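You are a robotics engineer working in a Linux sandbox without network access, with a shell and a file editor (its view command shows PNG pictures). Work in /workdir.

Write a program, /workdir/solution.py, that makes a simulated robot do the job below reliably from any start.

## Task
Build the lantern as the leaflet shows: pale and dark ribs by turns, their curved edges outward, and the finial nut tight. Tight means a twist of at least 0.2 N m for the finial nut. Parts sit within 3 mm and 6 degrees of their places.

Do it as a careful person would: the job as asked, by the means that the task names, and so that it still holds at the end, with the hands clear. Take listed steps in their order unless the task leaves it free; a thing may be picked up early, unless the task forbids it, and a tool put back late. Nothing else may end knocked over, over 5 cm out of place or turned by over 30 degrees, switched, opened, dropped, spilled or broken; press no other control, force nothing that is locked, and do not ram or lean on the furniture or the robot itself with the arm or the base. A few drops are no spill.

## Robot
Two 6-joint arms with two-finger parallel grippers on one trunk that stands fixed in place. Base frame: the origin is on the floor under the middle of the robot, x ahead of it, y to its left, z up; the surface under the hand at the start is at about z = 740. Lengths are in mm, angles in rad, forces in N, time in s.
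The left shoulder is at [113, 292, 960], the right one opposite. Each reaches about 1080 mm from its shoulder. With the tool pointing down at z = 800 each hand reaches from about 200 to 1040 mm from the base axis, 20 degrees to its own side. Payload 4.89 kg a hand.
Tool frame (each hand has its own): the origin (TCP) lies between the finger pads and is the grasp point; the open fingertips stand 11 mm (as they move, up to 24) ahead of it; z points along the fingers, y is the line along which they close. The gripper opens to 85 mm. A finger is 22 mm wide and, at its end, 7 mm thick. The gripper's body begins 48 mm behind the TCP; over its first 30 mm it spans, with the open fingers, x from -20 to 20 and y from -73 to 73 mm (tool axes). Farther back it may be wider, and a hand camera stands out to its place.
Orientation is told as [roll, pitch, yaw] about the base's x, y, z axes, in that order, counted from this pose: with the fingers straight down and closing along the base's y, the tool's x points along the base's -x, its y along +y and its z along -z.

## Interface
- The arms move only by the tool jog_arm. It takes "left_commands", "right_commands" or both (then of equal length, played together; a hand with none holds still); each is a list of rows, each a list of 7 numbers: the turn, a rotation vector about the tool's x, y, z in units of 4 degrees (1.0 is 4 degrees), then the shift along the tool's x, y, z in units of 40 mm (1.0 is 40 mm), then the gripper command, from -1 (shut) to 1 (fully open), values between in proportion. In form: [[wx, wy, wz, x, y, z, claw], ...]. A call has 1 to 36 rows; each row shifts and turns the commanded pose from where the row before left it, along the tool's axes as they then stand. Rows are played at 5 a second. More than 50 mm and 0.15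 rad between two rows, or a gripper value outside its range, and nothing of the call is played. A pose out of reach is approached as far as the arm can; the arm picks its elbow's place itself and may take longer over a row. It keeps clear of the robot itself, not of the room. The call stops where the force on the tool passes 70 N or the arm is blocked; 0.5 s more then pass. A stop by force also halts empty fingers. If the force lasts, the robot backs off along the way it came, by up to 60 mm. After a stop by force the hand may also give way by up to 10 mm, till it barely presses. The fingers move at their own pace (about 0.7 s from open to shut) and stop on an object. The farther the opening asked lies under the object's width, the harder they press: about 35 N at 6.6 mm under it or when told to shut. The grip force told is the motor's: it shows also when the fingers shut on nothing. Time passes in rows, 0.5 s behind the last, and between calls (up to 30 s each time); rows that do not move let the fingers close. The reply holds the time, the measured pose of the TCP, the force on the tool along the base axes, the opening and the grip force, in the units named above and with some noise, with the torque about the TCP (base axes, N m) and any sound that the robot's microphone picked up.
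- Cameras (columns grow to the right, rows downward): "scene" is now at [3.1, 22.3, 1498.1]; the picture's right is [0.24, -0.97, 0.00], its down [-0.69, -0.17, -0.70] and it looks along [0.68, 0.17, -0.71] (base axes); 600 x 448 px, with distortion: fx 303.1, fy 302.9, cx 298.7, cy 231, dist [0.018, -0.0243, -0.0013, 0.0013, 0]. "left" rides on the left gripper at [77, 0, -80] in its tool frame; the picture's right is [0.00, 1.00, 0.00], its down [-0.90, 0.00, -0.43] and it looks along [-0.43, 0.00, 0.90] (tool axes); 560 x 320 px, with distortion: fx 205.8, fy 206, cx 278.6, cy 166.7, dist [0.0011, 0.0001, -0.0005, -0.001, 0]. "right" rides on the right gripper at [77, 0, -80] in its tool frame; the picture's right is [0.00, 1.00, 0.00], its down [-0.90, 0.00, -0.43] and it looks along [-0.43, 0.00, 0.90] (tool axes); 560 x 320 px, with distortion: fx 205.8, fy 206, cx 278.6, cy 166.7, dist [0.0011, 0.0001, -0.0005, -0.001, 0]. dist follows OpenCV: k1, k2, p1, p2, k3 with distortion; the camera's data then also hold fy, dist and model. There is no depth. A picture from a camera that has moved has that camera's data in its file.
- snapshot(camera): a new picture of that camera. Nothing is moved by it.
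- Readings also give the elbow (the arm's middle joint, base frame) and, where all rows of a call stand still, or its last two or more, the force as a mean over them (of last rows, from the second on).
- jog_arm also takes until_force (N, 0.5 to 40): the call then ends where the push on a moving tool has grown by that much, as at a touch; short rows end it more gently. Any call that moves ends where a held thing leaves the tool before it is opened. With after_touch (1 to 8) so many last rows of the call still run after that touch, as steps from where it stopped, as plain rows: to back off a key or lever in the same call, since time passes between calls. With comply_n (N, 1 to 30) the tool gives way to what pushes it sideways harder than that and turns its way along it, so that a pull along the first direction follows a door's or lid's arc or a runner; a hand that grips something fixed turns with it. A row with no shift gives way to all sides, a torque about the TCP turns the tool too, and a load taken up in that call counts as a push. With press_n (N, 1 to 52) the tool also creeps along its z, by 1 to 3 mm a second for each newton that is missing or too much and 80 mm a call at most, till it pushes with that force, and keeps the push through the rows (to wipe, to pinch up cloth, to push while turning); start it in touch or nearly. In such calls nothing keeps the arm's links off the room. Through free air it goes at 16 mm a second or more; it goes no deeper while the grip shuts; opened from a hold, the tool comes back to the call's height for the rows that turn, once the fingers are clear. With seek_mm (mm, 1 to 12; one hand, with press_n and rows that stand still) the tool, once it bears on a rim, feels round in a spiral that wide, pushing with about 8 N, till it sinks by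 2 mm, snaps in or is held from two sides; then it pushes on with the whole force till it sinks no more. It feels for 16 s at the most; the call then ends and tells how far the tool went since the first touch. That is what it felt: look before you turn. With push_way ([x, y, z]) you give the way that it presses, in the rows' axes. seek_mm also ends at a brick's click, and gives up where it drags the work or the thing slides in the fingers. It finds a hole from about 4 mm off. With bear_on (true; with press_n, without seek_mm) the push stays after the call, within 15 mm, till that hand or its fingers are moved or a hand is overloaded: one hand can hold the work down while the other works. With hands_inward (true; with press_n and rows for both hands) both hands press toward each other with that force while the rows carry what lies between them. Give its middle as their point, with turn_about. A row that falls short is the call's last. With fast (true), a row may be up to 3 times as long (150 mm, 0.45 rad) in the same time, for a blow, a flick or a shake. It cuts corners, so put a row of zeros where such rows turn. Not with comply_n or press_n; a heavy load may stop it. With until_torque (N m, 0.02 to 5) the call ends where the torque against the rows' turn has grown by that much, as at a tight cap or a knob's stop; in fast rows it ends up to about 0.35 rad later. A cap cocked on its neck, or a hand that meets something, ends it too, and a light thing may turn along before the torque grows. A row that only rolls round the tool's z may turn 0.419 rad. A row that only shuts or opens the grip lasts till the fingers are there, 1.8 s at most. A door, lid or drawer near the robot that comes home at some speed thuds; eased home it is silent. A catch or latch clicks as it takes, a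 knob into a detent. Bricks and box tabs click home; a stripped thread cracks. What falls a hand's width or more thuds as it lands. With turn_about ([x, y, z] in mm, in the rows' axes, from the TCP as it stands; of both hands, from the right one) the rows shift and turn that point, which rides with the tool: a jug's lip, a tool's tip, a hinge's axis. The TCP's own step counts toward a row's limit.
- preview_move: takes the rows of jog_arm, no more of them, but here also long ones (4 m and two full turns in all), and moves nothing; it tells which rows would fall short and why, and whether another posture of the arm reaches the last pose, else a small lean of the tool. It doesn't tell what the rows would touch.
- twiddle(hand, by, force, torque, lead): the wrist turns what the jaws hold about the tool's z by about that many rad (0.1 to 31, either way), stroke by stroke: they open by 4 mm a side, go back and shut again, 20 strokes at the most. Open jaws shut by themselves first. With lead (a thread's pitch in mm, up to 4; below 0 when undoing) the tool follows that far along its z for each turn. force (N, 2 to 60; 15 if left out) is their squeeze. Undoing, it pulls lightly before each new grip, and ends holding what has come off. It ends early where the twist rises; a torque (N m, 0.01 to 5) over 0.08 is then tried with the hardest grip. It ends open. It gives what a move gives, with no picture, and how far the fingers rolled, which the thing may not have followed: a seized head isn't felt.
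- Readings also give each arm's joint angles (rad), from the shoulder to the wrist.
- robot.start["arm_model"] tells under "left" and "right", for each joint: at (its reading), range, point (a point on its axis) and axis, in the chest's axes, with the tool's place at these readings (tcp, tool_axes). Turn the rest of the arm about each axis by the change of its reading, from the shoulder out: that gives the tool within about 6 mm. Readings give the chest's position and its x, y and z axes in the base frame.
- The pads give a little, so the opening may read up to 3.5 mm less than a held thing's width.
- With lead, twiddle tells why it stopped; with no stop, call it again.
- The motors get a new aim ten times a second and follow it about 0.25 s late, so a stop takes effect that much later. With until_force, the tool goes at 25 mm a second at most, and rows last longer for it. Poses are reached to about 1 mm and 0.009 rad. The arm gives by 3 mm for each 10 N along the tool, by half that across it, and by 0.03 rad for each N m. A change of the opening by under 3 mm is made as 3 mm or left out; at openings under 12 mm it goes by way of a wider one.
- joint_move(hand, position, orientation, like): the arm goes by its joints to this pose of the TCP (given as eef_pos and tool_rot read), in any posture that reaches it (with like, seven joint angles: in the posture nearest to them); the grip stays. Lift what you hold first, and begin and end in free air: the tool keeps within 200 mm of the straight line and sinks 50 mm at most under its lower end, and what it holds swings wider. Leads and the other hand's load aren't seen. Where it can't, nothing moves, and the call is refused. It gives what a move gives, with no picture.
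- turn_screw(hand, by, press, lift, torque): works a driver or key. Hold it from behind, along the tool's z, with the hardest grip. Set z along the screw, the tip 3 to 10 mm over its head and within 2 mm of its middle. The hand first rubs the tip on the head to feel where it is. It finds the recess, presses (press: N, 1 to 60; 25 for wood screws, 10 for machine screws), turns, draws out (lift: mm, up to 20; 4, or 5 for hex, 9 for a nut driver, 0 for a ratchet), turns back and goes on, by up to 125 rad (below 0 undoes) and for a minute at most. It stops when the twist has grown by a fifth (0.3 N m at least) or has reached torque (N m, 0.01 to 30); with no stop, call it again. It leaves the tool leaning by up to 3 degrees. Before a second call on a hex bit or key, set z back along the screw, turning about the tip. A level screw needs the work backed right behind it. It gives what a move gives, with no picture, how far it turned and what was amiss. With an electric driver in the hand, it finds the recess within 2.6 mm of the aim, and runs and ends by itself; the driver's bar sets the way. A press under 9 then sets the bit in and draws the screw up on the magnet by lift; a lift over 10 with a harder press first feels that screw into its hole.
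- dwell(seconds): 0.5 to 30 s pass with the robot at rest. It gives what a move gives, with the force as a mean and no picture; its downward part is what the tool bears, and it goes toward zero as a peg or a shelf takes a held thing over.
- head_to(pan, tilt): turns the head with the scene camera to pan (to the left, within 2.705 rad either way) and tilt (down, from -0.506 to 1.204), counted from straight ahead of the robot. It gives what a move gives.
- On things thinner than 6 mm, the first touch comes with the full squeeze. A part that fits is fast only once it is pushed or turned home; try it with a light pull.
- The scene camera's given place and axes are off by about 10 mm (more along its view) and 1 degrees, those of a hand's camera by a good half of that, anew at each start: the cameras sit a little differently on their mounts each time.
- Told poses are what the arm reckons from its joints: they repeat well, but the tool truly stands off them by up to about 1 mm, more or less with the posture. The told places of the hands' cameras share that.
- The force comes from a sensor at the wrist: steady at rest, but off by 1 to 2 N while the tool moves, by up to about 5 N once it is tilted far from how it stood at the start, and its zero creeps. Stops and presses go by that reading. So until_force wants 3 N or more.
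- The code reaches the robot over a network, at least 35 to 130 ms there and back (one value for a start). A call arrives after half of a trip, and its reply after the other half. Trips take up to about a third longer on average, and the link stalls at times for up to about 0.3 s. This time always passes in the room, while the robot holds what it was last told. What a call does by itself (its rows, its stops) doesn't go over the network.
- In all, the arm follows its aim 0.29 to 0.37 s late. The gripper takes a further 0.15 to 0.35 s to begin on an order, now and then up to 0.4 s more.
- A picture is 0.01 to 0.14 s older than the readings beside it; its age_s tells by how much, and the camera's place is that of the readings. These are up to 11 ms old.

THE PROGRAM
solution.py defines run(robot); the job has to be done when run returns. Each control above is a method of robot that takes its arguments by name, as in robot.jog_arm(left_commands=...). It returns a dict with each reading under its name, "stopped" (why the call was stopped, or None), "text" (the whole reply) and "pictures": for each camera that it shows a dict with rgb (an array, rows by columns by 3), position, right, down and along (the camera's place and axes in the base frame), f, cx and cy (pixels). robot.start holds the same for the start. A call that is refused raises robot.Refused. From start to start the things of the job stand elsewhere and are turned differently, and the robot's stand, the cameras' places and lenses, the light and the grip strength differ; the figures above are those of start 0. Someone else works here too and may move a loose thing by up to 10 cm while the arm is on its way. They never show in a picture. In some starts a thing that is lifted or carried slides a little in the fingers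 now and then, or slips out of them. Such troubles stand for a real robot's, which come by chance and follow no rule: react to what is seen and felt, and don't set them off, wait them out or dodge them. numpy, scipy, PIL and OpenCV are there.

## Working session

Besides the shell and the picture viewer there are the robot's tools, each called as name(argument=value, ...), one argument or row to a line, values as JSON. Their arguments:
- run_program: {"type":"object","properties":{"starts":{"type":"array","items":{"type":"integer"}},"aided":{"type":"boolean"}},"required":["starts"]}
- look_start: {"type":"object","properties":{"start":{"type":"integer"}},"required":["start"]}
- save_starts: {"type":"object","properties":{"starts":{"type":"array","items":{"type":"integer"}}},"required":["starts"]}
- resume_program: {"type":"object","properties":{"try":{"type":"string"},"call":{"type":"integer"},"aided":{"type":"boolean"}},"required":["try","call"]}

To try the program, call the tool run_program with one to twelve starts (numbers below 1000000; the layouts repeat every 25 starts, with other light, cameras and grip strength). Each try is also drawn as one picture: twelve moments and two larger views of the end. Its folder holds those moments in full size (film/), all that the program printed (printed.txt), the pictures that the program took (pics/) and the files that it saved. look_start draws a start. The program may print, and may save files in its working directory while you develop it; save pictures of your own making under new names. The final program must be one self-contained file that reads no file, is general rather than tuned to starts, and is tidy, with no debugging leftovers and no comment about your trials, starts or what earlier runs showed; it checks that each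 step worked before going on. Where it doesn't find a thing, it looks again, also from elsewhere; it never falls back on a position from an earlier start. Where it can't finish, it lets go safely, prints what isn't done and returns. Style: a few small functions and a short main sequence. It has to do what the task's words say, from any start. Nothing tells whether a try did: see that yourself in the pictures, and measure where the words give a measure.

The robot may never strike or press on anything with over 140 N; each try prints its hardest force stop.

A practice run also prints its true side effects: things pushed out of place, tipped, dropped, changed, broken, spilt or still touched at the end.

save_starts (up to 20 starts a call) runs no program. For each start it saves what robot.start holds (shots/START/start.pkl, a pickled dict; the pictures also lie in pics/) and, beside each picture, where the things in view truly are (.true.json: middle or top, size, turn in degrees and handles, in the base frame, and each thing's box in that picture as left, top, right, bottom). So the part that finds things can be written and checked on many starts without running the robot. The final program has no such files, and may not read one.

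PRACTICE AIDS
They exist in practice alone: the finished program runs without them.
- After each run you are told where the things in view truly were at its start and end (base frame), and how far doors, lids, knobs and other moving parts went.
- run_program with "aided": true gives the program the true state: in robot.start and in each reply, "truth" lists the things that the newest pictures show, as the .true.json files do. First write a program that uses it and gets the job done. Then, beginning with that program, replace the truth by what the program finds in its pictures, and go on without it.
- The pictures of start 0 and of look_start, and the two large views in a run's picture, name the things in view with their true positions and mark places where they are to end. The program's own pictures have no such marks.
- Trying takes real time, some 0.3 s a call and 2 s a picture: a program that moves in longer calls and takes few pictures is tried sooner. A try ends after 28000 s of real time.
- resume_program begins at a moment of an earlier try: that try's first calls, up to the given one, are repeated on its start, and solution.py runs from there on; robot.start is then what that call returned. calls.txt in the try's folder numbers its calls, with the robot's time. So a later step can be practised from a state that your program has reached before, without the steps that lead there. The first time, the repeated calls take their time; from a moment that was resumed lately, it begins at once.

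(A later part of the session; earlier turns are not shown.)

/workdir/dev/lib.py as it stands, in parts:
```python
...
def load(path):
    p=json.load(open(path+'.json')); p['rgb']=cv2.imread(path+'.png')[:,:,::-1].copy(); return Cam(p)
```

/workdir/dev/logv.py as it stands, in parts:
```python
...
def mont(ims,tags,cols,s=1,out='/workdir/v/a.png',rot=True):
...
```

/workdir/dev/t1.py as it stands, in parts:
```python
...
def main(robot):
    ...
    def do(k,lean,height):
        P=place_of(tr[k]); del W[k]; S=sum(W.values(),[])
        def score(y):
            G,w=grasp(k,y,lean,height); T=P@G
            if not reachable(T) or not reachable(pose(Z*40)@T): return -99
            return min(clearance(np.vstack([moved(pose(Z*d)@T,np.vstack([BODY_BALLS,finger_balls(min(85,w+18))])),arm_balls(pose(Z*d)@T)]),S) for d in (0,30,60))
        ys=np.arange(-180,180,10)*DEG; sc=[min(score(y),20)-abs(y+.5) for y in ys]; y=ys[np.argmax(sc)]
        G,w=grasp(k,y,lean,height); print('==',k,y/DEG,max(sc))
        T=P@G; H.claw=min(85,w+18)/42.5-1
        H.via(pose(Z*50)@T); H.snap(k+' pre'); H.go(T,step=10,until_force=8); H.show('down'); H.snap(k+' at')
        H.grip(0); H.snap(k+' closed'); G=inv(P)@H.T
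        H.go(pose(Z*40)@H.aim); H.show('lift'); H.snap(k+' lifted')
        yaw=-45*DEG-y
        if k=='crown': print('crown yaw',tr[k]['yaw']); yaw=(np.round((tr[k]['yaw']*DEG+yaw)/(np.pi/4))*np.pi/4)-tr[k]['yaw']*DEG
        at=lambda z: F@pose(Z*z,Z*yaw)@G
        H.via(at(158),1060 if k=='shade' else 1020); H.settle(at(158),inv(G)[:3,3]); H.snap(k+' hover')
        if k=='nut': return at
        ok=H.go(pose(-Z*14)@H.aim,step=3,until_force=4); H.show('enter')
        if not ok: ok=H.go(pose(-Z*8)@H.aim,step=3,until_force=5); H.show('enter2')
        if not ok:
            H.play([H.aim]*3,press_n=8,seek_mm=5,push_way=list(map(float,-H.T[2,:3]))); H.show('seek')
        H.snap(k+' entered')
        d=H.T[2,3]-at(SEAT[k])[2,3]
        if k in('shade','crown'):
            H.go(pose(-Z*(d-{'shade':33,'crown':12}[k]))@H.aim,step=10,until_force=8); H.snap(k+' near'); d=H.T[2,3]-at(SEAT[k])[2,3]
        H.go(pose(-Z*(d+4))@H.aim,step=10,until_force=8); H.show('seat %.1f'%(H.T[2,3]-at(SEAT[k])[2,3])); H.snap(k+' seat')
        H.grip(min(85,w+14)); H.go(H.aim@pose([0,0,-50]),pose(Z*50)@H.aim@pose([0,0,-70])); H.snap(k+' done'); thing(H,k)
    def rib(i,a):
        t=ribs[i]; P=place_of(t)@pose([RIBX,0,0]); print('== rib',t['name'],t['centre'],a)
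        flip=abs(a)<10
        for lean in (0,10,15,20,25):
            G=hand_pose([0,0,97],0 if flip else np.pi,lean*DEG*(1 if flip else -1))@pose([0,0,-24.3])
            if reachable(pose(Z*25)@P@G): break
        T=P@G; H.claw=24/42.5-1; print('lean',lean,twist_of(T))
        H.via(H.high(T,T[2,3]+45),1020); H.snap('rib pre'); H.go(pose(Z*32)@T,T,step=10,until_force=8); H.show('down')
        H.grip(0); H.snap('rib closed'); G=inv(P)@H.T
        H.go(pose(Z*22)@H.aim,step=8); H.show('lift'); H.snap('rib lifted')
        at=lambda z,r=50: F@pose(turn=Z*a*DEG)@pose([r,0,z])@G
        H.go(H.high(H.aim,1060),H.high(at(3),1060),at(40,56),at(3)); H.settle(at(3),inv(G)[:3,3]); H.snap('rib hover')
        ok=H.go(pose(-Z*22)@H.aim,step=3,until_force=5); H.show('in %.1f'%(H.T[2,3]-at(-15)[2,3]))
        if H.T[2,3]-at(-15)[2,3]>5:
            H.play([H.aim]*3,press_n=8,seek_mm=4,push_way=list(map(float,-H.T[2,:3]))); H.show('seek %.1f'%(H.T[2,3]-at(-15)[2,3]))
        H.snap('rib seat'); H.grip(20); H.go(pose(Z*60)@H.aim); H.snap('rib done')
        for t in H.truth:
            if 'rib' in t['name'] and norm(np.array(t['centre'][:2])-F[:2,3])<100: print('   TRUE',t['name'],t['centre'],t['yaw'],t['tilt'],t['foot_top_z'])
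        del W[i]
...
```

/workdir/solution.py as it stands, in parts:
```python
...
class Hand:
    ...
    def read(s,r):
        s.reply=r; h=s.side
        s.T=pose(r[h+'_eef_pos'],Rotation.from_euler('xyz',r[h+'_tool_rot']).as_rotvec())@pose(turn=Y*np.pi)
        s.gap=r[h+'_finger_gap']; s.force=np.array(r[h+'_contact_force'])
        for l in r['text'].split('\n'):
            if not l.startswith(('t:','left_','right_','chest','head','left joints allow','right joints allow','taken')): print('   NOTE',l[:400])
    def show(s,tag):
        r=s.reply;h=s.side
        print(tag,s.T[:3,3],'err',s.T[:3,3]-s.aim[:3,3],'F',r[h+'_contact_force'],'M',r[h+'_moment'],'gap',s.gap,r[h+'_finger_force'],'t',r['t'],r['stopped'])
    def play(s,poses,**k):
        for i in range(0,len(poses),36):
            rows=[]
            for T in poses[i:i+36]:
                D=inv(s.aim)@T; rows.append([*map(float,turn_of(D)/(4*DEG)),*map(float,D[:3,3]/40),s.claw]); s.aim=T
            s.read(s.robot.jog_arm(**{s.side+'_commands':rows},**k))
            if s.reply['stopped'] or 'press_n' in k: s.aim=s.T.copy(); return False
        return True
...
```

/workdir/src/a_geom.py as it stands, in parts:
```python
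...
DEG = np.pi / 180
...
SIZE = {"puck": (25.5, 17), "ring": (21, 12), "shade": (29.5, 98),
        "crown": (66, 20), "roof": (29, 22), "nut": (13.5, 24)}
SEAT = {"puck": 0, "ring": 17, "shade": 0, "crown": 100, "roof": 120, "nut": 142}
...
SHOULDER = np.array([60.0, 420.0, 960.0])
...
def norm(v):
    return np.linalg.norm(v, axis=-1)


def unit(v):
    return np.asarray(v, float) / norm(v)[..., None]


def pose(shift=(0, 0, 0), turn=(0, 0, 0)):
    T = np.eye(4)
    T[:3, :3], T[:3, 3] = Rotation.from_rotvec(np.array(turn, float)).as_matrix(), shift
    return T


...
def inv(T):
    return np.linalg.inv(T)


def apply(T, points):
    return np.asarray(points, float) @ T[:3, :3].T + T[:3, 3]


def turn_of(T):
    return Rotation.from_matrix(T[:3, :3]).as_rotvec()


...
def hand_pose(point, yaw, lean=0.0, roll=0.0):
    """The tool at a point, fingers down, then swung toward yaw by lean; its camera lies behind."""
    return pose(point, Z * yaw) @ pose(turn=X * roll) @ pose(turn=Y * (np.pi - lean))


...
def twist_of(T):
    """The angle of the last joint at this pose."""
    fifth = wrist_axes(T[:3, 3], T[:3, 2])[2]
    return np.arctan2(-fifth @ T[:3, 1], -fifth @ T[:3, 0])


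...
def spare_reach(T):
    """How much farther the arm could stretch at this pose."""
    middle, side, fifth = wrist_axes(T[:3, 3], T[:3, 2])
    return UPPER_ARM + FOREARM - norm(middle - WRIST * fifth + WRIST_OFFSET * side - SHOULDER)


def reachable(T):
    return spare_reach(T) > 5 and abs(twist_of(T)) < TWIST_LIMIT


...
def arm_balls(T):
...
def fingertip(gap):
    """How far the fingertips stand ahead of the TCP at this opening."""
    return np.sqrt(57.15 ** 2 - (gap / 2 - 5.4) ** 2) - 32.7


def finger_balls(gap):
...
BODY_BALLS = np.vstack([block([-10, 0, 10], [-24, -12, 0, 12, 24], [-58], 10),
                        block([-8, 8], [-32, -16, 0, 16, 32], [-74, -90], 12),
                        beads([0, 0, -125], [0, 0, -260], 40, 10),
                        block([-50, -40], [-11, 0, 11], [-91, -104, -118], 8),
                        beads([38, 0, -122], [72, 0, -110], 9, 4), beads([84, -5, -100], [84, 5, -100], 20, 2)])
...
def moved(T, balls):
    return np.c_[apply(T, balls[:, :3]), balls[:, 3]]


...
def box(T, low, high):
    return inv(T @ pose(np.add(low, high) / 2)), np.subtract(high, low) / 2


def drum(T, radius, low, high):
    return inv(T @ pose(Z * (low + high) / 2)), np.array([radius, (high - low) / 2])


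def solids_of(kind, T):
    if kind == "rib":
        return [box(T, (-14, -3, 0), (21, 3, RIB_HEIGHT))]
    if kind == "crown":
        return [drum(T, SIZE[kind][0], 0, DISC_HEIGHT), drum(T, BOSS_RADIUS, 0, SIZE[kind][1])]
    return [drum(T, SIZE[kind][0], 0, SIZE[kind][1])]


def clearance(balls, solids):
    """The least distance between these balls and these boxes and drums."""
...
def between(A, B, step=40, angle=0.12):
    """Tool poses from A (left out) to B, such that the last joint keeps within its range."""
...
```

```bash
cd /workdir && cat dev/c1.py dev/lib.py dev/logv.py dev/truth.py dev/rect.py dev/mont.py dev/up.py dev/tab.py; ls runs; python3 -c "
import pickle
L=pickle.load(open('runs/010_start15/log.pkl','rb'))
print([(i,e['tag']) for i,e in enumerate(L)])
for t in L[0]['truth']: print(t)
"
```

```text
def main(robot):
    H=Hand(robot,'left'); R=Hand(robot,'right')
    R.play([pose(np.array([-150,-400,50])*k/10)@R.T for k in range(1,11)])
    tr={t['name'].split()[-1]:t for t in robot.start['truth']}
    f=tr['feeder']['centre']; F=pose([728.3+f[0]-559,290.2+f[1]+142,776])
    B=F@pose(turn=Z*-135*DEG)
    def at(cam,yaw,lean):
        T=hand_pose(cam,yaw*DEG,lean*DEG)@pose([-77,0,80]); return H.high(T,0)
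    def aimed(P,yaw,lean,d,off=10):
        T=hand_pose(P,yaw*DEG,lean*DEG); return at(apply(T,[d*np.sin(off*DEG),0,-d*np.cos(off*DEG)]),yaw,lean)
    H.go(hand_pose([600,280,1100],0)); H.snap('lookout')
    for u,n,lean in((190,-70,8),(0,10,0),(-190,-70,8)):
        H.go(at(apply(B,[u,n,364]),-45,lean)); H.snap('survey')
    for yaw,lean,d,off in((135,0,290,15),(45,-20,290,25),(-45,0,290,20),(-135,0,290,5),(-45,35,270,0)):
        H.go(aimed(F[:3,3],yaw,lean,d,off)); H.snap('calib')
    T=aimed(F[:3,3],-45,35,185,8); H.go(T); H.snap('calib'); H.go(pose(Z*120)@T)
    for t in H.truth: tr[t['name'].split()[-1]]=t
    for k in ('nut','ring','crown','roof','shade','puck'):
        if k not in tr: continue
        c=np.array(tr[k]['centre']); far=norm(c[:2]-SHOULDER[:2])
        lean=0 if far<850 else 15 if far<930 else 25
        T=aimed(c,-20,lean,255 if k!='shade' else 230,20)
        T=H.high(T,965 if norm(T[:2,3]-F[:2,3])<200 or lean else 905)
        H.go(H.high(H.aim,975),H.high(T,975),T); H.snap(k)
import numpy as np, cv2, json, pickle
from scipy.spatial.transform import Rotation as Rot
R0=np.diag([-1.,1,-1])
def rot_of(rpy): return Rot.from_euler('xyz',rpy).as_matrix()@R0
def rpy_of(R): return Rot.from_matrix(R@R0).as_euler('xyz')
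class Cam:
    def __init__(s,p):
        s.p=np.array(p['position'],float); s.R=np.array([p['right'],p['down'],p['along']],float)
        s.K=np.array([[p['f'],0,p['cx']],[0,p.get('fy',p['f']),p['cy']],[0,0,1.]]); s.d=np.array(p['dist'],float); s.rgb=p.get('rgb')
    def proj(s,P):
        P=np.atleast_2d(np.array(P,float)); Q=(P-s.p)@s.R.T
        return cv2.projectPoints(Q,np.zeros(3),np.zeros(3),s.K,s.d)[0][:,0]
    def ray(s,uv):
        n=cv2.undistortPoints(np.array(uv,float).reshape(-1,1,2),s.K,s.d)[:,0]
        d=np.c_[n,np.ones(len(n))]@s.R
        return d/np.linalg.norm(d,axis=1,keepdims=True)
    def plane(s,uv,z):
        d=s.ray(uv); return s.p+d*((z-s.p[2])/d[:,2])[:,None]
def load(path):
    p=json.load(open(path+'.json')); p['rgb']=cv2.imread(path+'.png')[:,:,::-1].copy(); return Cam(p)
import sys,pickle,cv2,numpy as np
def mont(ims,tags,cols,s=1,out='/workdir/v/a.png',rot=True):
    o=[]
    for im,t in zip(ims,tags):
        im=im[::-1,::-1,::-1].copy() if rot else im[:,:,::-1].copy()
        im=cv2.resize(im,None,fx=s,fy=s,interpolation=cv2.INTER_CUBIC if s>1 else cv2.INTER_AREA) if s!=1 else im
        cv2.putText(im,str(t),(4,14),0,0.5,(0,255,255),1); o.append(im)
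    h=max(i.shape[0] for i in o); w=max(i.shape[1] for i in o)
    M=np.zeros((-(-len(o)//cols)*h,cols*w,3),np.uint8)
    for k,i in enumerate(o): M[k//cols*h:k//cols*h+i.shape[0],k%cols*w:k%cols*w+i.shape[1]]=i
    cv2.imwrite(out,M)
if __name__=='__main__':
    L=pickle.load(open(sys.argv[1],'rb')); idx=list(map(int,sys.argv[4:]))
    mont([L[i]['pic']['rgb'][:,130:430] for i in idx],[f"{i} {L[i]['tag']}" for i in idx],int(sys.argv[2]),float(sys.argv[3]))
import json,pickle,numpy as np
def truth(s):
    T={}
    for c in ['scene','left','right']:
        for t in json.load(open(f'/workdir/shots/{s}/pics/000_{c}.true.json'))['things']:
            T[(t['name'],tuple(t['centre']))]=t
    return list(T.values())
def foot_of(s):
    f=[t for t in truth(s) if t['name']=='label feeder'][0]['centre']
    return np.array([728.+f[0]-559,290.+f[1]+142,770.])
import sys; sys.path.insert(0,'/workdir/dev')
from lib import *
def rect(c,O,U,V,ur,vr,ppm,grid=10):
    us=np.arange(ur[0],ur[1],1/ppm); vs=np.arange(vr[1],vr[0],-1/ppm)
    P=np.array(O,float)+us[None,:,None]*np.array(U)+vs[:,None,None]*np.array(V)
    Q=(P-c.p)@c.R.T; x=Q[...,0]/Q[...,2]; y=Q[...,1]/Q[...,2]
    k1,k2,p1,p2,_=c.d; r2=x*x+y*y; f=1+k1*r2+k2*r2*r2
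    xd=x*f+2*p1*x*y+p2*(r2+2*x*x); yd=y*f+p1*(r2+2*y*y)+2*p2*x*y
    im=cv2.remap(c.rgb[:,:,::-1].copy(),(xd*c.K[0,0]+c.K[0,2]).astype(np.float32),(yd*c.K[1,1]+c.K[1,2]).astype(np.float32),cv2.INTER_CUBIC)
    im=np.clip(255*(im/255.)**0.7,0,255).astype(np.uint8)
    if grid:
        for u in np.arange(np.ceil(ur[0]/grid)*grid,ur[1],grid):
            i=int(round((u-ur[0])*ppm)); im[::4,i:i+1]=(255,255,0); cv2.putText(im,str(int(u)),(i+2,12),0,.35,(0,255,255))
        for v in np.arange(np.ceil(vr[0]/grid)*grid,vr[1],grid):
            i=int(round((vr[1]-v)*ppm)); im[i:i+1,::4]=(255,255,0); cv2.putText(im,str(int(v)),(2,i-2),0,.35,(0,255,255))
    return im
import sys,cv2,numpy as np
# mont.py out cols scale rot180 files...
out,cols,s,rot=sys.argv[1],int(sys.argv[2]),float(sys.argv[3]),int(sys.argv[4])
ims=[]
for f in sys.argv[5:]:
    im=cv2.imread(f)
    if rot: im=im[::-1,::-1].copy()
    im=cv2.resize(im,None,fx=s,fy=s,interpolation=cv2.INTER_CUBIC if s>1 else cv2.INTER_AREA)
    cv2.putText(im,f.split('/')[-1][:-4],(4,14),0,0.5,(0,255,255),1); ims.append(im)
h=max(i.shape[0] for i in ims); w=max(i.shape[1] for i in ims)
rows=-(-len(ims)//cols); M=np.zeros((rows*h,cols*w,3),np.uint8)
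for k,i in enumerate(ims): M[k//cols*h:k//cols*h+i.shape[0],k%cols*w:k%cols*w+i.shape[1]]=i
cv2.imwrite(out,M)
import sys,cv2
# up.py in out scale [x0 y0 x1 y1]
im=cv2.imread(sys.argv[1]); s=float(sys.argv[3])
if len(sys.argv)>4:
    x0,y0,x1,y1=map(int,sys.argv[4:8]); im=im[y0:y1,x0:x1]
cv2.imwrite(sys.argv[2],cv2.resize(im,None,fx=s,fy=s,interpolation=cv2.INTER_CUBIC))
import json,pickle
for s in range(30):
    T={}
    for c in ['scene','left','right']:
        for t in json.load(open(f'shots/{s}/pics/000_{c}.true.json'))['things']:
            T[(t['name'],tuple(t['centre']))]=t
    d=pickle.load(open(f'shots/{s}/start.pkl','rb'))
    print('==',s,d['left_eef_pos'],d['right_eef_pos'],d['head pan, tilt'] if 'head pan, tilt' in d else '', d['pictures']['scene']['position'], round(d['pictures']['scene']['f']), round(d['pictures']['left']['f']), round(d['pictures']['right']['f']))
    for k in sorted(T):
        t=T[k]
        if 'label' in k[0]: continue
        if 'rib' in k[0]:
            print('  ',k[0][0],[int(x) for x in t['centre']],int(t['yaw']),end=';')
    print()
    for k in sorted(T):
        t=T[k]
        if 'rib' not in k[0] and 'address' not in k[0]:
            print('  ',k[0].split()[-1],[int(x) for x in t['centre']],[int(x) for x in t['size'][::2]],int(t['yaw']),t['tilt'],end=';')
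    print()
002_start1
004_start1
005_start1
006_start1
007_start1
008_start15
009_start15
010_start15
011_start100
011_start102
011_start106
011_start108
012_start101
012_start104
012_start105
012_start107
012_start112
012_start113
012_start114
012_start117
012_start118
012_start120
012_start121
012_start123
[(0, 'puck pre'), (1, 'puck at'), (2, 'puck closed'), (3, 'puck lifted'), (4, 'puck hover'), (5, 'puck entered'), (6, 'puck seat'), (7, 'puck done'), (8, 'ring pre'), (9, 'ring at'), (10, 'ring closed'), (11, 'ring lifted'), (12, 'ring hover'), (13, 'ring entered'), (14, 'ring seat'), (15, 'ring done'), (16, 'shade pre'), (17, 'shade at'), (18, 'shade closed'), (19, 'shade lifted'), (20, 'shade hover'), (21, 'shade entered'), (22, 'shade near'), (23, 'shade seat'), (24, 'shade done'), (25, 'rib pre'), (26, 'rib closed'), (27, 'rib lifted'), (28, 'rib hover'), (29, 'rib seat'), (30, 'rib done'), (31, 'rib pre'), (32, 'rib closed'), (33, 'rib lifted'), (34, 'rib hover'), (35, 'rib seat'), (36, 'rib done'), (37, 'rib pre'), (38, 'rib closed'), (39, 'rib lifted'), (40, 'rib hover'), (41, 'rib seat'), (42, 'rib done'), (43, 'rib pre'), (44, 'rib closed'), (45, 'rib lifted'), (46, 'rib hover'), (47, 'rib seat'), (48, 'rib done'), (49, 'rib pre'), (50, 'rib closed'), (51, 'rib lifted'), (52, 'rib hover'), (53, 'rib seat'), (54, 'rib done'), (55, 'rib pre'), (56, 'rib closed'), (57, 'rib lifted'), (58, 'rib hover'), (59, 'rib seat'), (60, 'rib done'), (61, 'rib pre'), (62, 'rib closed'), (63, 'rib lifted'), (64, 'rib hover'), (65, 'rib seat'), (66, 'rib done'), (67, 'rib pre'), (68, 'rib closed'), (69, 'rib lifted'), (70, 'rib hover'), (71, 'rib seat'), (72, 'rib done'), (73, 'ribs'), (74, 'ribs'), (75, 'crown pre'), (76, 'crown at'), (77, 'crown closed'), (78, 'crown lifted'),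 (79, 'crown hover'), (80, 'crown entered'), (81, 'crown near'), (82, 'crown seat'), (83, 'crown done'), (84, 'roof pre'), (85, 'roof at'), (86, 'roof closed'), (87, 'roof lifted'), (88, 'roof hover'), (89, 'roof entered'), (90, 'roof seat'), (91, 'roof done'), (92, 'nut pre'), (93, 'nut at'), (94, 'nut closed'), (95, 'nut lifted'), (96, 'nut hover'), (97, 'nut'), (98, 'nut'), (99, 'nut'), (100, 'end')]
{'name': 'battery puck', 'centre': [825.0, 457.0, 758.0], 'size': [51.0, 51.0, 17.0], 'yaw': -80.0, 'tilt': 0, 'foot_top_z': [750.0, 767.0]}
{'name': 'lamp ring', 'centre': [638.0, 157.0, 756.0], 'size': [42.0, 42.0, 12.0], 'yaw': -57.0, 'tilt': 0, 'foot_top_z': [750.0, 762.0]}
{'name': 'tube shade', 'centre': [992.0, 227.0, 789.0], 'size': [59.0, 59.0, 98.0], 'yaw': 72.0, 'tilt': 0, 'foot_top_z': [740.0, 838.0]}
{'name': 'pale rib', 'centre': [879.0, 505.0, 813.0], 'size': [35.0, 6.0, 124.0], 'yaw': 45.0, 'tilt': 0, 'foot_top_z': [751.0, 875.0]}
{'name': 'dark rib', 'centre': [549.0, 104.0, 813.0], 'size': [35.0, 6.0, 124.0], 'yaw': -135.0, 'tilt': 0, 'foot_top_z': [751.0, 875.0]}
{'name': 'pale rib', 'centre': [584.0, 68.0, 813.0], 'size': [35.0, 6.0, 124.0], 'yaw': -135.0, 'tilt': 0, 'foot_top_z': [751.0, 875.0]}
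{'name': 'dark rib', 'centre': [915.0, 469.0, 813.0], 'size': [35.0, 6.0, 124.0], 'yaw': 45.0, 'tilt': 0, 'foot_top_z': [751.0, 875.0]}
{'name': 'pale rib', 'centre': [985.0, 398.0, 813.0], 'size': [35.0, 6.0, 124.0], 'yaw': 45.0, 'tilt': 0, 'foot_top_z': [751.0, 875.0]}
{'name': 'dark rib', 'centre': [514.0, 139.0, 813.0], 'size': [35.0, 6.0, 124.0], 'yaw': -135.0, 'tilt': 0, 'foot_top_z': [751.0, 875.0]}
{'name': 'pale rib', 'centre': [620.0, 33.0, 813.0], 'size': [35.0, 6.0, 124.0], 'yaw': -135.0, 'tilt': 0, 'foot_top_z': [751.0, 875.0]}
{'name': 'dark rib', 'centre': [950.0, 434.0, 813.0], 'size': [35.0, 6.0, 124.0], 'yaw': 45.0, 'tilt': 0, 'foot_top_z': [751.0, 875.0]}
{'name': 'slotted crown', 'centre': [747.0, 71.0, 760.0], 'size': [132.0, 132.0, 20.0], 'yaw': 148.0, 'tilt': 0, 'foot_top_z': [750.0, 770.0]}
{'name': 'lantern roof', 'centre': [861.0, 238.0, 761.0], 'size': [58.0, 58.0, 22.0], 'yaw': 101.0, 'tilt': 0, 'foot_top_z': [750.0, 772.0]}
{'name': 'finial nut', 'centre': [550.0, 221.0, 762.0], 'size': [27.0, 27.0, 24.0], 'yaw': -144.0, 'tilt': 0, 'foot_top_z': [750.0, 774.0]}
{'name': 'lantern foot', 'centre': [728.0, 290.0, 840.0], 'size': [132.0, 132.0, 180.0], 'yaw': -135.0, 'tilt': 0, 'foot_top_z': [750.0, 930.0]}
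{'name': 'lantern kit board', 'centre': [753.0, 265.0, 753.0], 'size': [680.0, 280.0, 26.0], 'yaw': -135.0, 'tilt': 0, 'foot_top_z': [740.0, 766.0]}
```

View /workdir/start0/pics/000_scene.png

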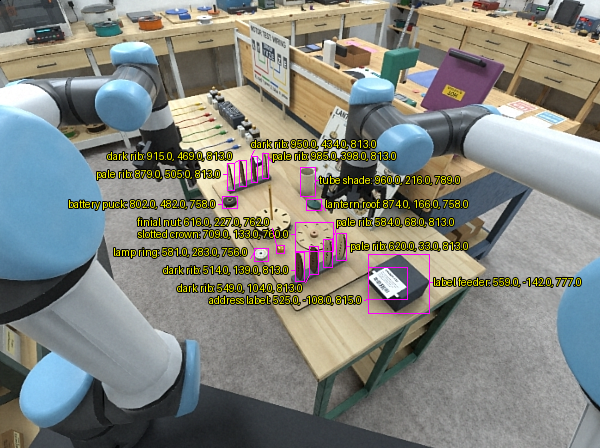

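```bash
cd /workdir && python3 -c "
import sys; sys.path.insert(0,'dev')
from logv import *
L=pickle.load(open('runs/011_start102/log.pkl','rb'))
print([(i,e['tag']) for i,e in enumerate(L)])
idx=[0,1,2,3,4,5,6,7,8,9,10,11]
mont([L[i]['pic']['rgb'] for i in idx],[f'{i} '+L[i]['tag'] for i in idx],3,1)
"
```

```text
[(0, 'lookout'), (1, 'survey'), (2, 'survey'), (3, 'survey'), (4, 'calib'), (5, 'calib'), (6, 'calib'), (7, 'calib'), (8, 'calib'), (9, 'calib'), (10, 'nut'), (11, 'ring'), (12, 'crown'), (13, 'roof'), (14, 'shade'), (15, 'puck')]
```

View /workdir/v/a.png

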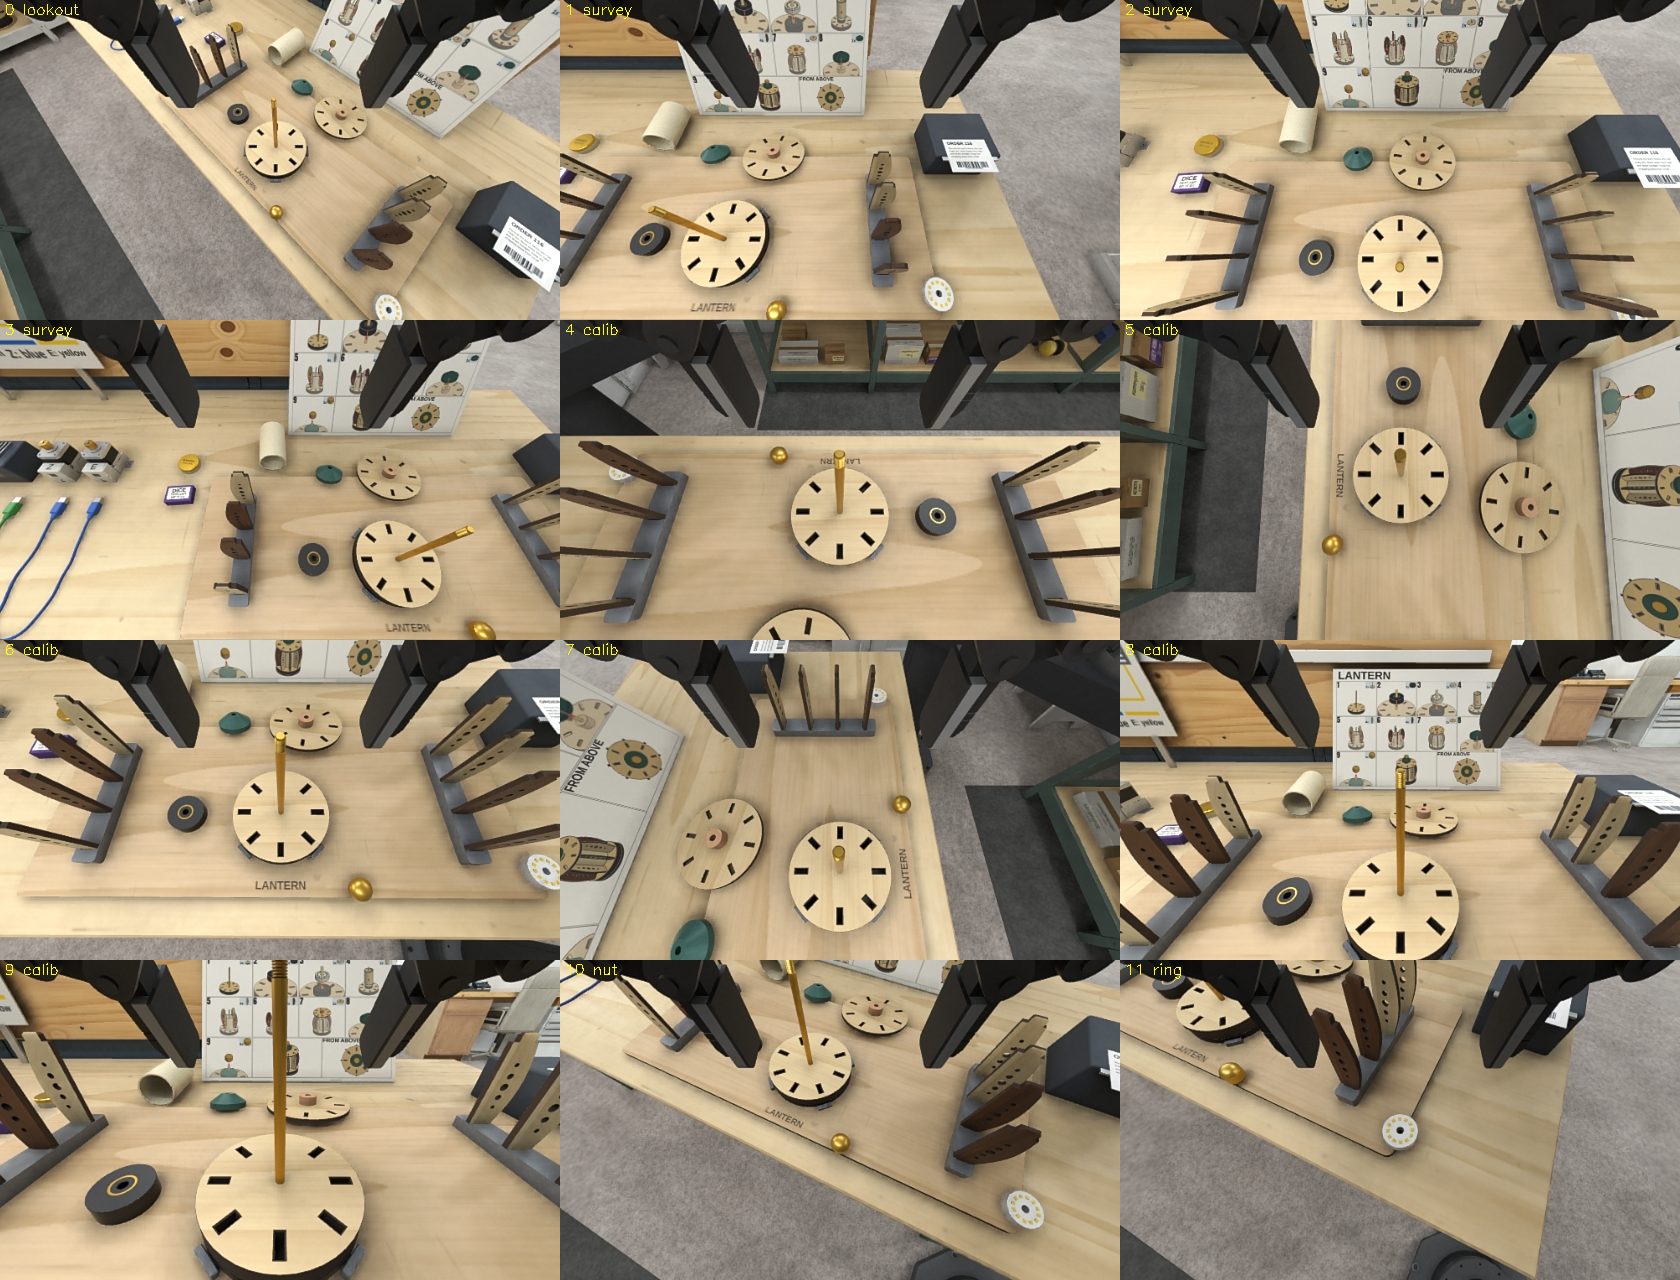

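```bash
cd /workdir && cat > dev/t2.py <<'EOF'
np.set_printoptions(suppress=True,precision=1)
LOG=[]; TR=[]
class Hand:
    def __init__(s,robot,side):
        s.robot,s.side=robot,side; s.read(robot.start); s.aim=s.T.copy(); s.claw=1.0
    def read(s,r):
        s.reply=r; h=s.side
        s.T=pose(r[h+'_eef_pos'],Rotation.from_euler('xyz',r[h+'_tool_rot']).as_rotvec())@pose(turn=Y*np.pi)
        s.gap=r[h+'_finger_gap']; s.force=np.array(r[h+'_contact_force'])
        TR.append(dict(t=r['t'],T=s.T,gap=s.gap,F=s.force,stopped=r.get('stopped'),truth=r.get('truth'),n=len(LOG)))
        for l in r['text'].split('\n'):
            if not l.startswith(('t:','left_','right_','chest','head','left joints allow','right joints allow','taken')): P('   NOTE',l[:300])
    def show(s,tag):
        r=s.reply;h=s.side
        P(tag,s.T[:3,3],'err',s.T[:3,3]-s.aim[:3,3],'F',r[h+'_contact_force'],'gap',s.gap,r[h+'_finger_force'],'t',r['t'],r['stopped'])
    def play(s,poses,**k):
        for i in range(0,len(poses),36):
            rows=[]
            for T in poses[i:i+36]:
                D=inv(s.aim)@T; rows.append([*map(float,turn_of(D)/(4*DEG)),*map(float,D[:3,3]/40),s.claw]); s.aim=T
            s.read(s.robot.jog_arm(**{s.side+'_commands':rows},**k))
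            if s.reply['stopped'] or 'press_n' in k: s.aim=s.T.copy(); return False
        return True
    def go(s,*Ts,step=40,**k):
        Q=[];A=s.aim
        for T in Ts: Q+=between(A,T,step); A=T
        ok=s.play(Q,**k)
        if ok and norm(s.T[:3,3]-A[:3,3])>2 and not k:
            s.show('short'); s.aim=s.T.copy(); s.play(between(s.aim,A))
        return ok
    def grip(s,g):
        s.claw=float(g/42.5-1); s.play([s.aim]); s.show('grip')
    def snap(s,tag=''):
        r=s.robot.snapshot(camera=s.side); s.truth=r.get('truth')
        LOG.append(dict(tag=tag,T=s.T,gap=s.gap,pic=r['pictures'][s.side],truth=s.truth)); P('snap',len(LOG)-1,tag)
    def settle(s,T,point):
        for i in range(4):
            e=apply(T,point)-apply(s.T,point)
            if norm(e[:2])<.5: break
            s.play([pose(e*.8)@s.aim])
    def high(s,T,z=1040):
        H=T.copy(); H[2,3]=max(z,T[2,3])
        while spare_reach(H)<10: H[:2,3]-=5*unit(H[:2,3]-SHOULDER[:2])
        return H
    def via(s,T,z=1040): return s.go(s.high(s.aim,z),s.high(T,z),T)
OUT=[]
def P(*a): OUT.append(' '.join(map(str,a)))
def grasp(kind,yaw,lean,height):
    w={'crown':28}.get(kind) or 2*SIZE[kind][0]
    x=9*np.clip(lean/.45,-1,1)
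    return hand_pose(Z*(height+(11-abs(x))*abs(np.sin(lean))),yaw,lean)@pose([-x,0,-fingertip(w)]),w
def near(H,name,p):
    c=[t for t in H.truth if name in t['name']]
    return min(c,key=lambda t:norm(np.array(t['centre'])-p)) if c else None
def inhand(H,name,c0,G,tag):
    want=apply(H.T@inv(G),c0); t=near(H,name,want)
    if t is None: print(tag,name,'not seen; gap',H.gap); return None
    d=np.array(t['centre'])-want
    P('INHAND',tag,name,d,t['tilt'],t['yaw'],H.gap)
    if norm(d)>2.5 or t['tilt']>2: print(tag,name,'off',d,'tilt',t['tilt'],'gap',H.gap)
    return d
def run(robot):
    import pickle
    try: main(robot)
    finally: pickle.dump(LOG,open('log.pkl','wb')); pickle.dump(TR,open('tr.pkl','wb')); open('out.txt','w').write('\n'.join(OUT))
def main(robot):
    H=Hand(robot,'left'); R=Hand(robot,'right')
    R.play([pose(np.array([-150,-400,50])*k/12)@R.T for k in range(1,13)])
    tr={t['name'].split()[-1]:t for t in robot.start['truth']}
    f=tr['feeder']['centre']; F=pose([728.3+f[0]-559,290.2+f[1]+142,776])
    B=F@pose(turn=Z*-135*DEG)
    H.go(hand_pose(apply(B,[0,0,340]),-45*DEG)); H.snap('survey')
    for t in H.truth: tr[t['name'].split()[-1]]=t
    ribs=list({tuple(t['centre']):t for t in robot.start['truth']+H.truth if 'rib' in t['name']}.values())
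    def place_of(t):
        if 'rib' in t['name']: return pose([*t['centre'][:2],751],Z*t['yaw']*DEG)
        return pose([*t['centre'][:2],t['centre'][2]-t['size'][2]/2])
    W={k:solids_of(k,place_of(tr[k])) for k in SIZE if k in tr}
    for i,t in enumerate(ribs): W[i]=solids_of('rib',place_of(t))
    W['fix']=[drum(F,66,-26,0),drum(F,3.5,0,154),box(B,(-272,-60,-26),(-244,130,-10)),box(B,(244,-60,-26),(272,130,-10))]
    def do(k,lean,height):
        if k not in tr or tr[k]['tilt']>6: return
        P_=place_of(tr[k]); own=W.pop(k); S=sum(W.values(),[])
        def score(y):
            G,w=grasp(k,y,lean,height); T=P_@G
            if not reachable(T) or not reachable(pose(Z*50)@T): return -99
            return min(clearance(np.vstack([moved(pose(Z*d)@T,np.vstack([BODY_BALLS,finger_balls(min(85,w+18))])),arm_balls(pose(Z*d)@T)]),S) for d in (0,30,60))
        ys=np.arange(-180,180,10)*DEG; sc=[min(score(y),20)-abs(y+.5) for y in ys]; y=ys[np.argmax(sc)]
        if max(sc)<2: W[k]=own; return
        G,w=grasp(k,y,lean,height); P('==',k,y/DEG,max(sc))
        T=P_@G; H.claw=min(85,w+18)/42.5-1
        H.via(pose(Z*50)@T); H.snap(k+' pre'); t=near(H,k,0)
        if t and norm(np.subtract(t['centre'],tr[k]['centre']))>2: print('MOVED',k,tr[k]['centre'],t['centre'],t['tilt']); tr[k]=t; W[k]=solids_of(k,place_of(t)); return do(k,lean,height)
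        if not H.go(T,step=10,until_force=8): H.show('down')
        H.grip(0); G=inv(P_)@H.T; c0=Z*SIZE[k][1]/2
        H.go(pose(Z*40)@H.aim); H.show('lift'); H.snap(k+' lifted'); inhand(H,k,c0,G,'lifted')
        yaw=-45*DEG-y
        if k=='crown': yaw=(np.round((tr[k]['yaw']*DEG+yaw)/(np.pi/4))*np.pi/4)-tr[k]['yaw']*DEG
        at=lambda z: F@pose(Z*z,Z*yaw)@G
        if not H.via(at(165),1060 if k=='shade' else 1020): print('stop',k,H.reply['stopped'])
        H.show('carried'); H.snap(k+' hover'); d=inhand(H,k,c0,G,'hover')
        if H.gap<10 or d is None: return
        G=pose(-(pose(turn=-Z*yaw)[:3,:3]@d))@G
        H.go(at(158)); H.settle(at(158),inv(G)[:3,3])
        ok=H.go(pose(-Z*14)@H.aim,step=3,until_force=4); H.show('enter')
        if k=='nut': H.grip(50); H.go(pose(Z*80)@H.aim); return
        if not ok: ok=H.go(pose(-Z*8)@H.aim,step=3,until_force=5); H.show('enter2')
        if not ok:
            H.play([H.aim]*3,press_n=8,seek_mm=5,push_way=list(map(float,-H.T[2,:3]))); H.show('seek')
        d=H.T[2,3]-at(SEAT[k])[2,3]
        H.go(pose(-Z*(d+4))@H.aim,step=10,until_force=8); H.show('seat %.1f'%(H.T[2,3]-at(SEAT[k])[2,3]))
        H.grip(min(85,w+14)); H.go(H.aim@pose([0,0,-50]),pose(Z*50)@H.aim@pose([0,0,-70])); H.snap(k+' done')
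    def rib(i,a):
        t=ribs[i]; P_=place_of(t)@pose([RIBX,0,0]); P('== rib',t['name'],t['centre'],a)
        flip=abs(a)<10
        for lean in (0,10,15,20,25):
            G=hand_pose([0,0,97],0 if flip else np.pi,lean*DEG*(1 if flip else -1))@pose([0,0,-24.3])
            if reachable(pose(Z*25)@P_@G): break
        T=P_@G; H.claw=24/42.5-1; P('lean',lean,twist_of(T))
        H.via(H.high(T,T[2,3]+45),1020); H.snap('rib pre'); q=near(H,'rib',t['centre'])
        if q and norm(np.subtract(q['centre'],t['centre']))>2: print('MOVED rib',t['centre'],q['centre'],q['tilt']); return
        H.go(pose(Z*32)@T,T,step=10,until_force=8); H.show('down')
        H.grip(0); G=inv(P_)@H.T; c0=np.array([3.5,0,62])
        H.go(pose(Z*22)@H.aim,step=8); H.show('lift')
        at=lambda z,r=50: F@pose(turn=Z*a*DEG)@pose([r,0,z])@G
        if not H.go(H.high(H.aim,1060),H.high(at(3),1060),at(40,56),at(10)): print('stop rib',H.reply['stopped'])
        H.show('carried'); H.snap('rib hover'); d=inhand(H,'rib',c0,G,'hover')
        del W[i]
        if H.gap<2.5: H.go(H.high(H.aim)); return
        H.go(at(3)); H.settle(at(3),inv(G)[:3,3])
        ok=H.go(pose(-Z*22)@H.aim,step=3,until_force=5); H.show('in %.1f'%(H.T[2,3]-at(-15)[2,3]))
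        if H.T[2,3]-at(-15)[2,3]>5:
            H.play([H.aim]*3,press_n=8,seek_mm=4,push_way=list(map(float,-H.T[2,:3]))); H.show('seek %.1f'%(H.T[2,3]-at(-15)[2,3]))
        H.grip(20); H.go(pose(Z*60)@H.aim)
    do('puck',40*DEG,2); do('ring',40*DEG,2); do('shade',33*DEG,70)
    order=sorted(range(len(ribs)),key=lambda i:('dark' in ribs[i]['name'],ribs[i]['centre'][0]))
    for i,a in zip(order,[90,180,0,-90,45,135,-135,-45]):
        rib(i,a)
    W['fix'].append(drum(F,72,0,120)); H.via(hand_pose(apply(B,[0,-30,250]),-.8)); H.snap('ribs')
    do('crown',0,8); do('roof',0,1.5); do('nut',0,2)
    H.via(hand_pose(apply(B,[0,0,340]),-45*DEG)); H.snap('end')
RIBX=-3.5
EOF
cat src/a_geom.py dev/t2.py > solution.py; python3 -m py_compile solution.py
```

```text
(no output)
```

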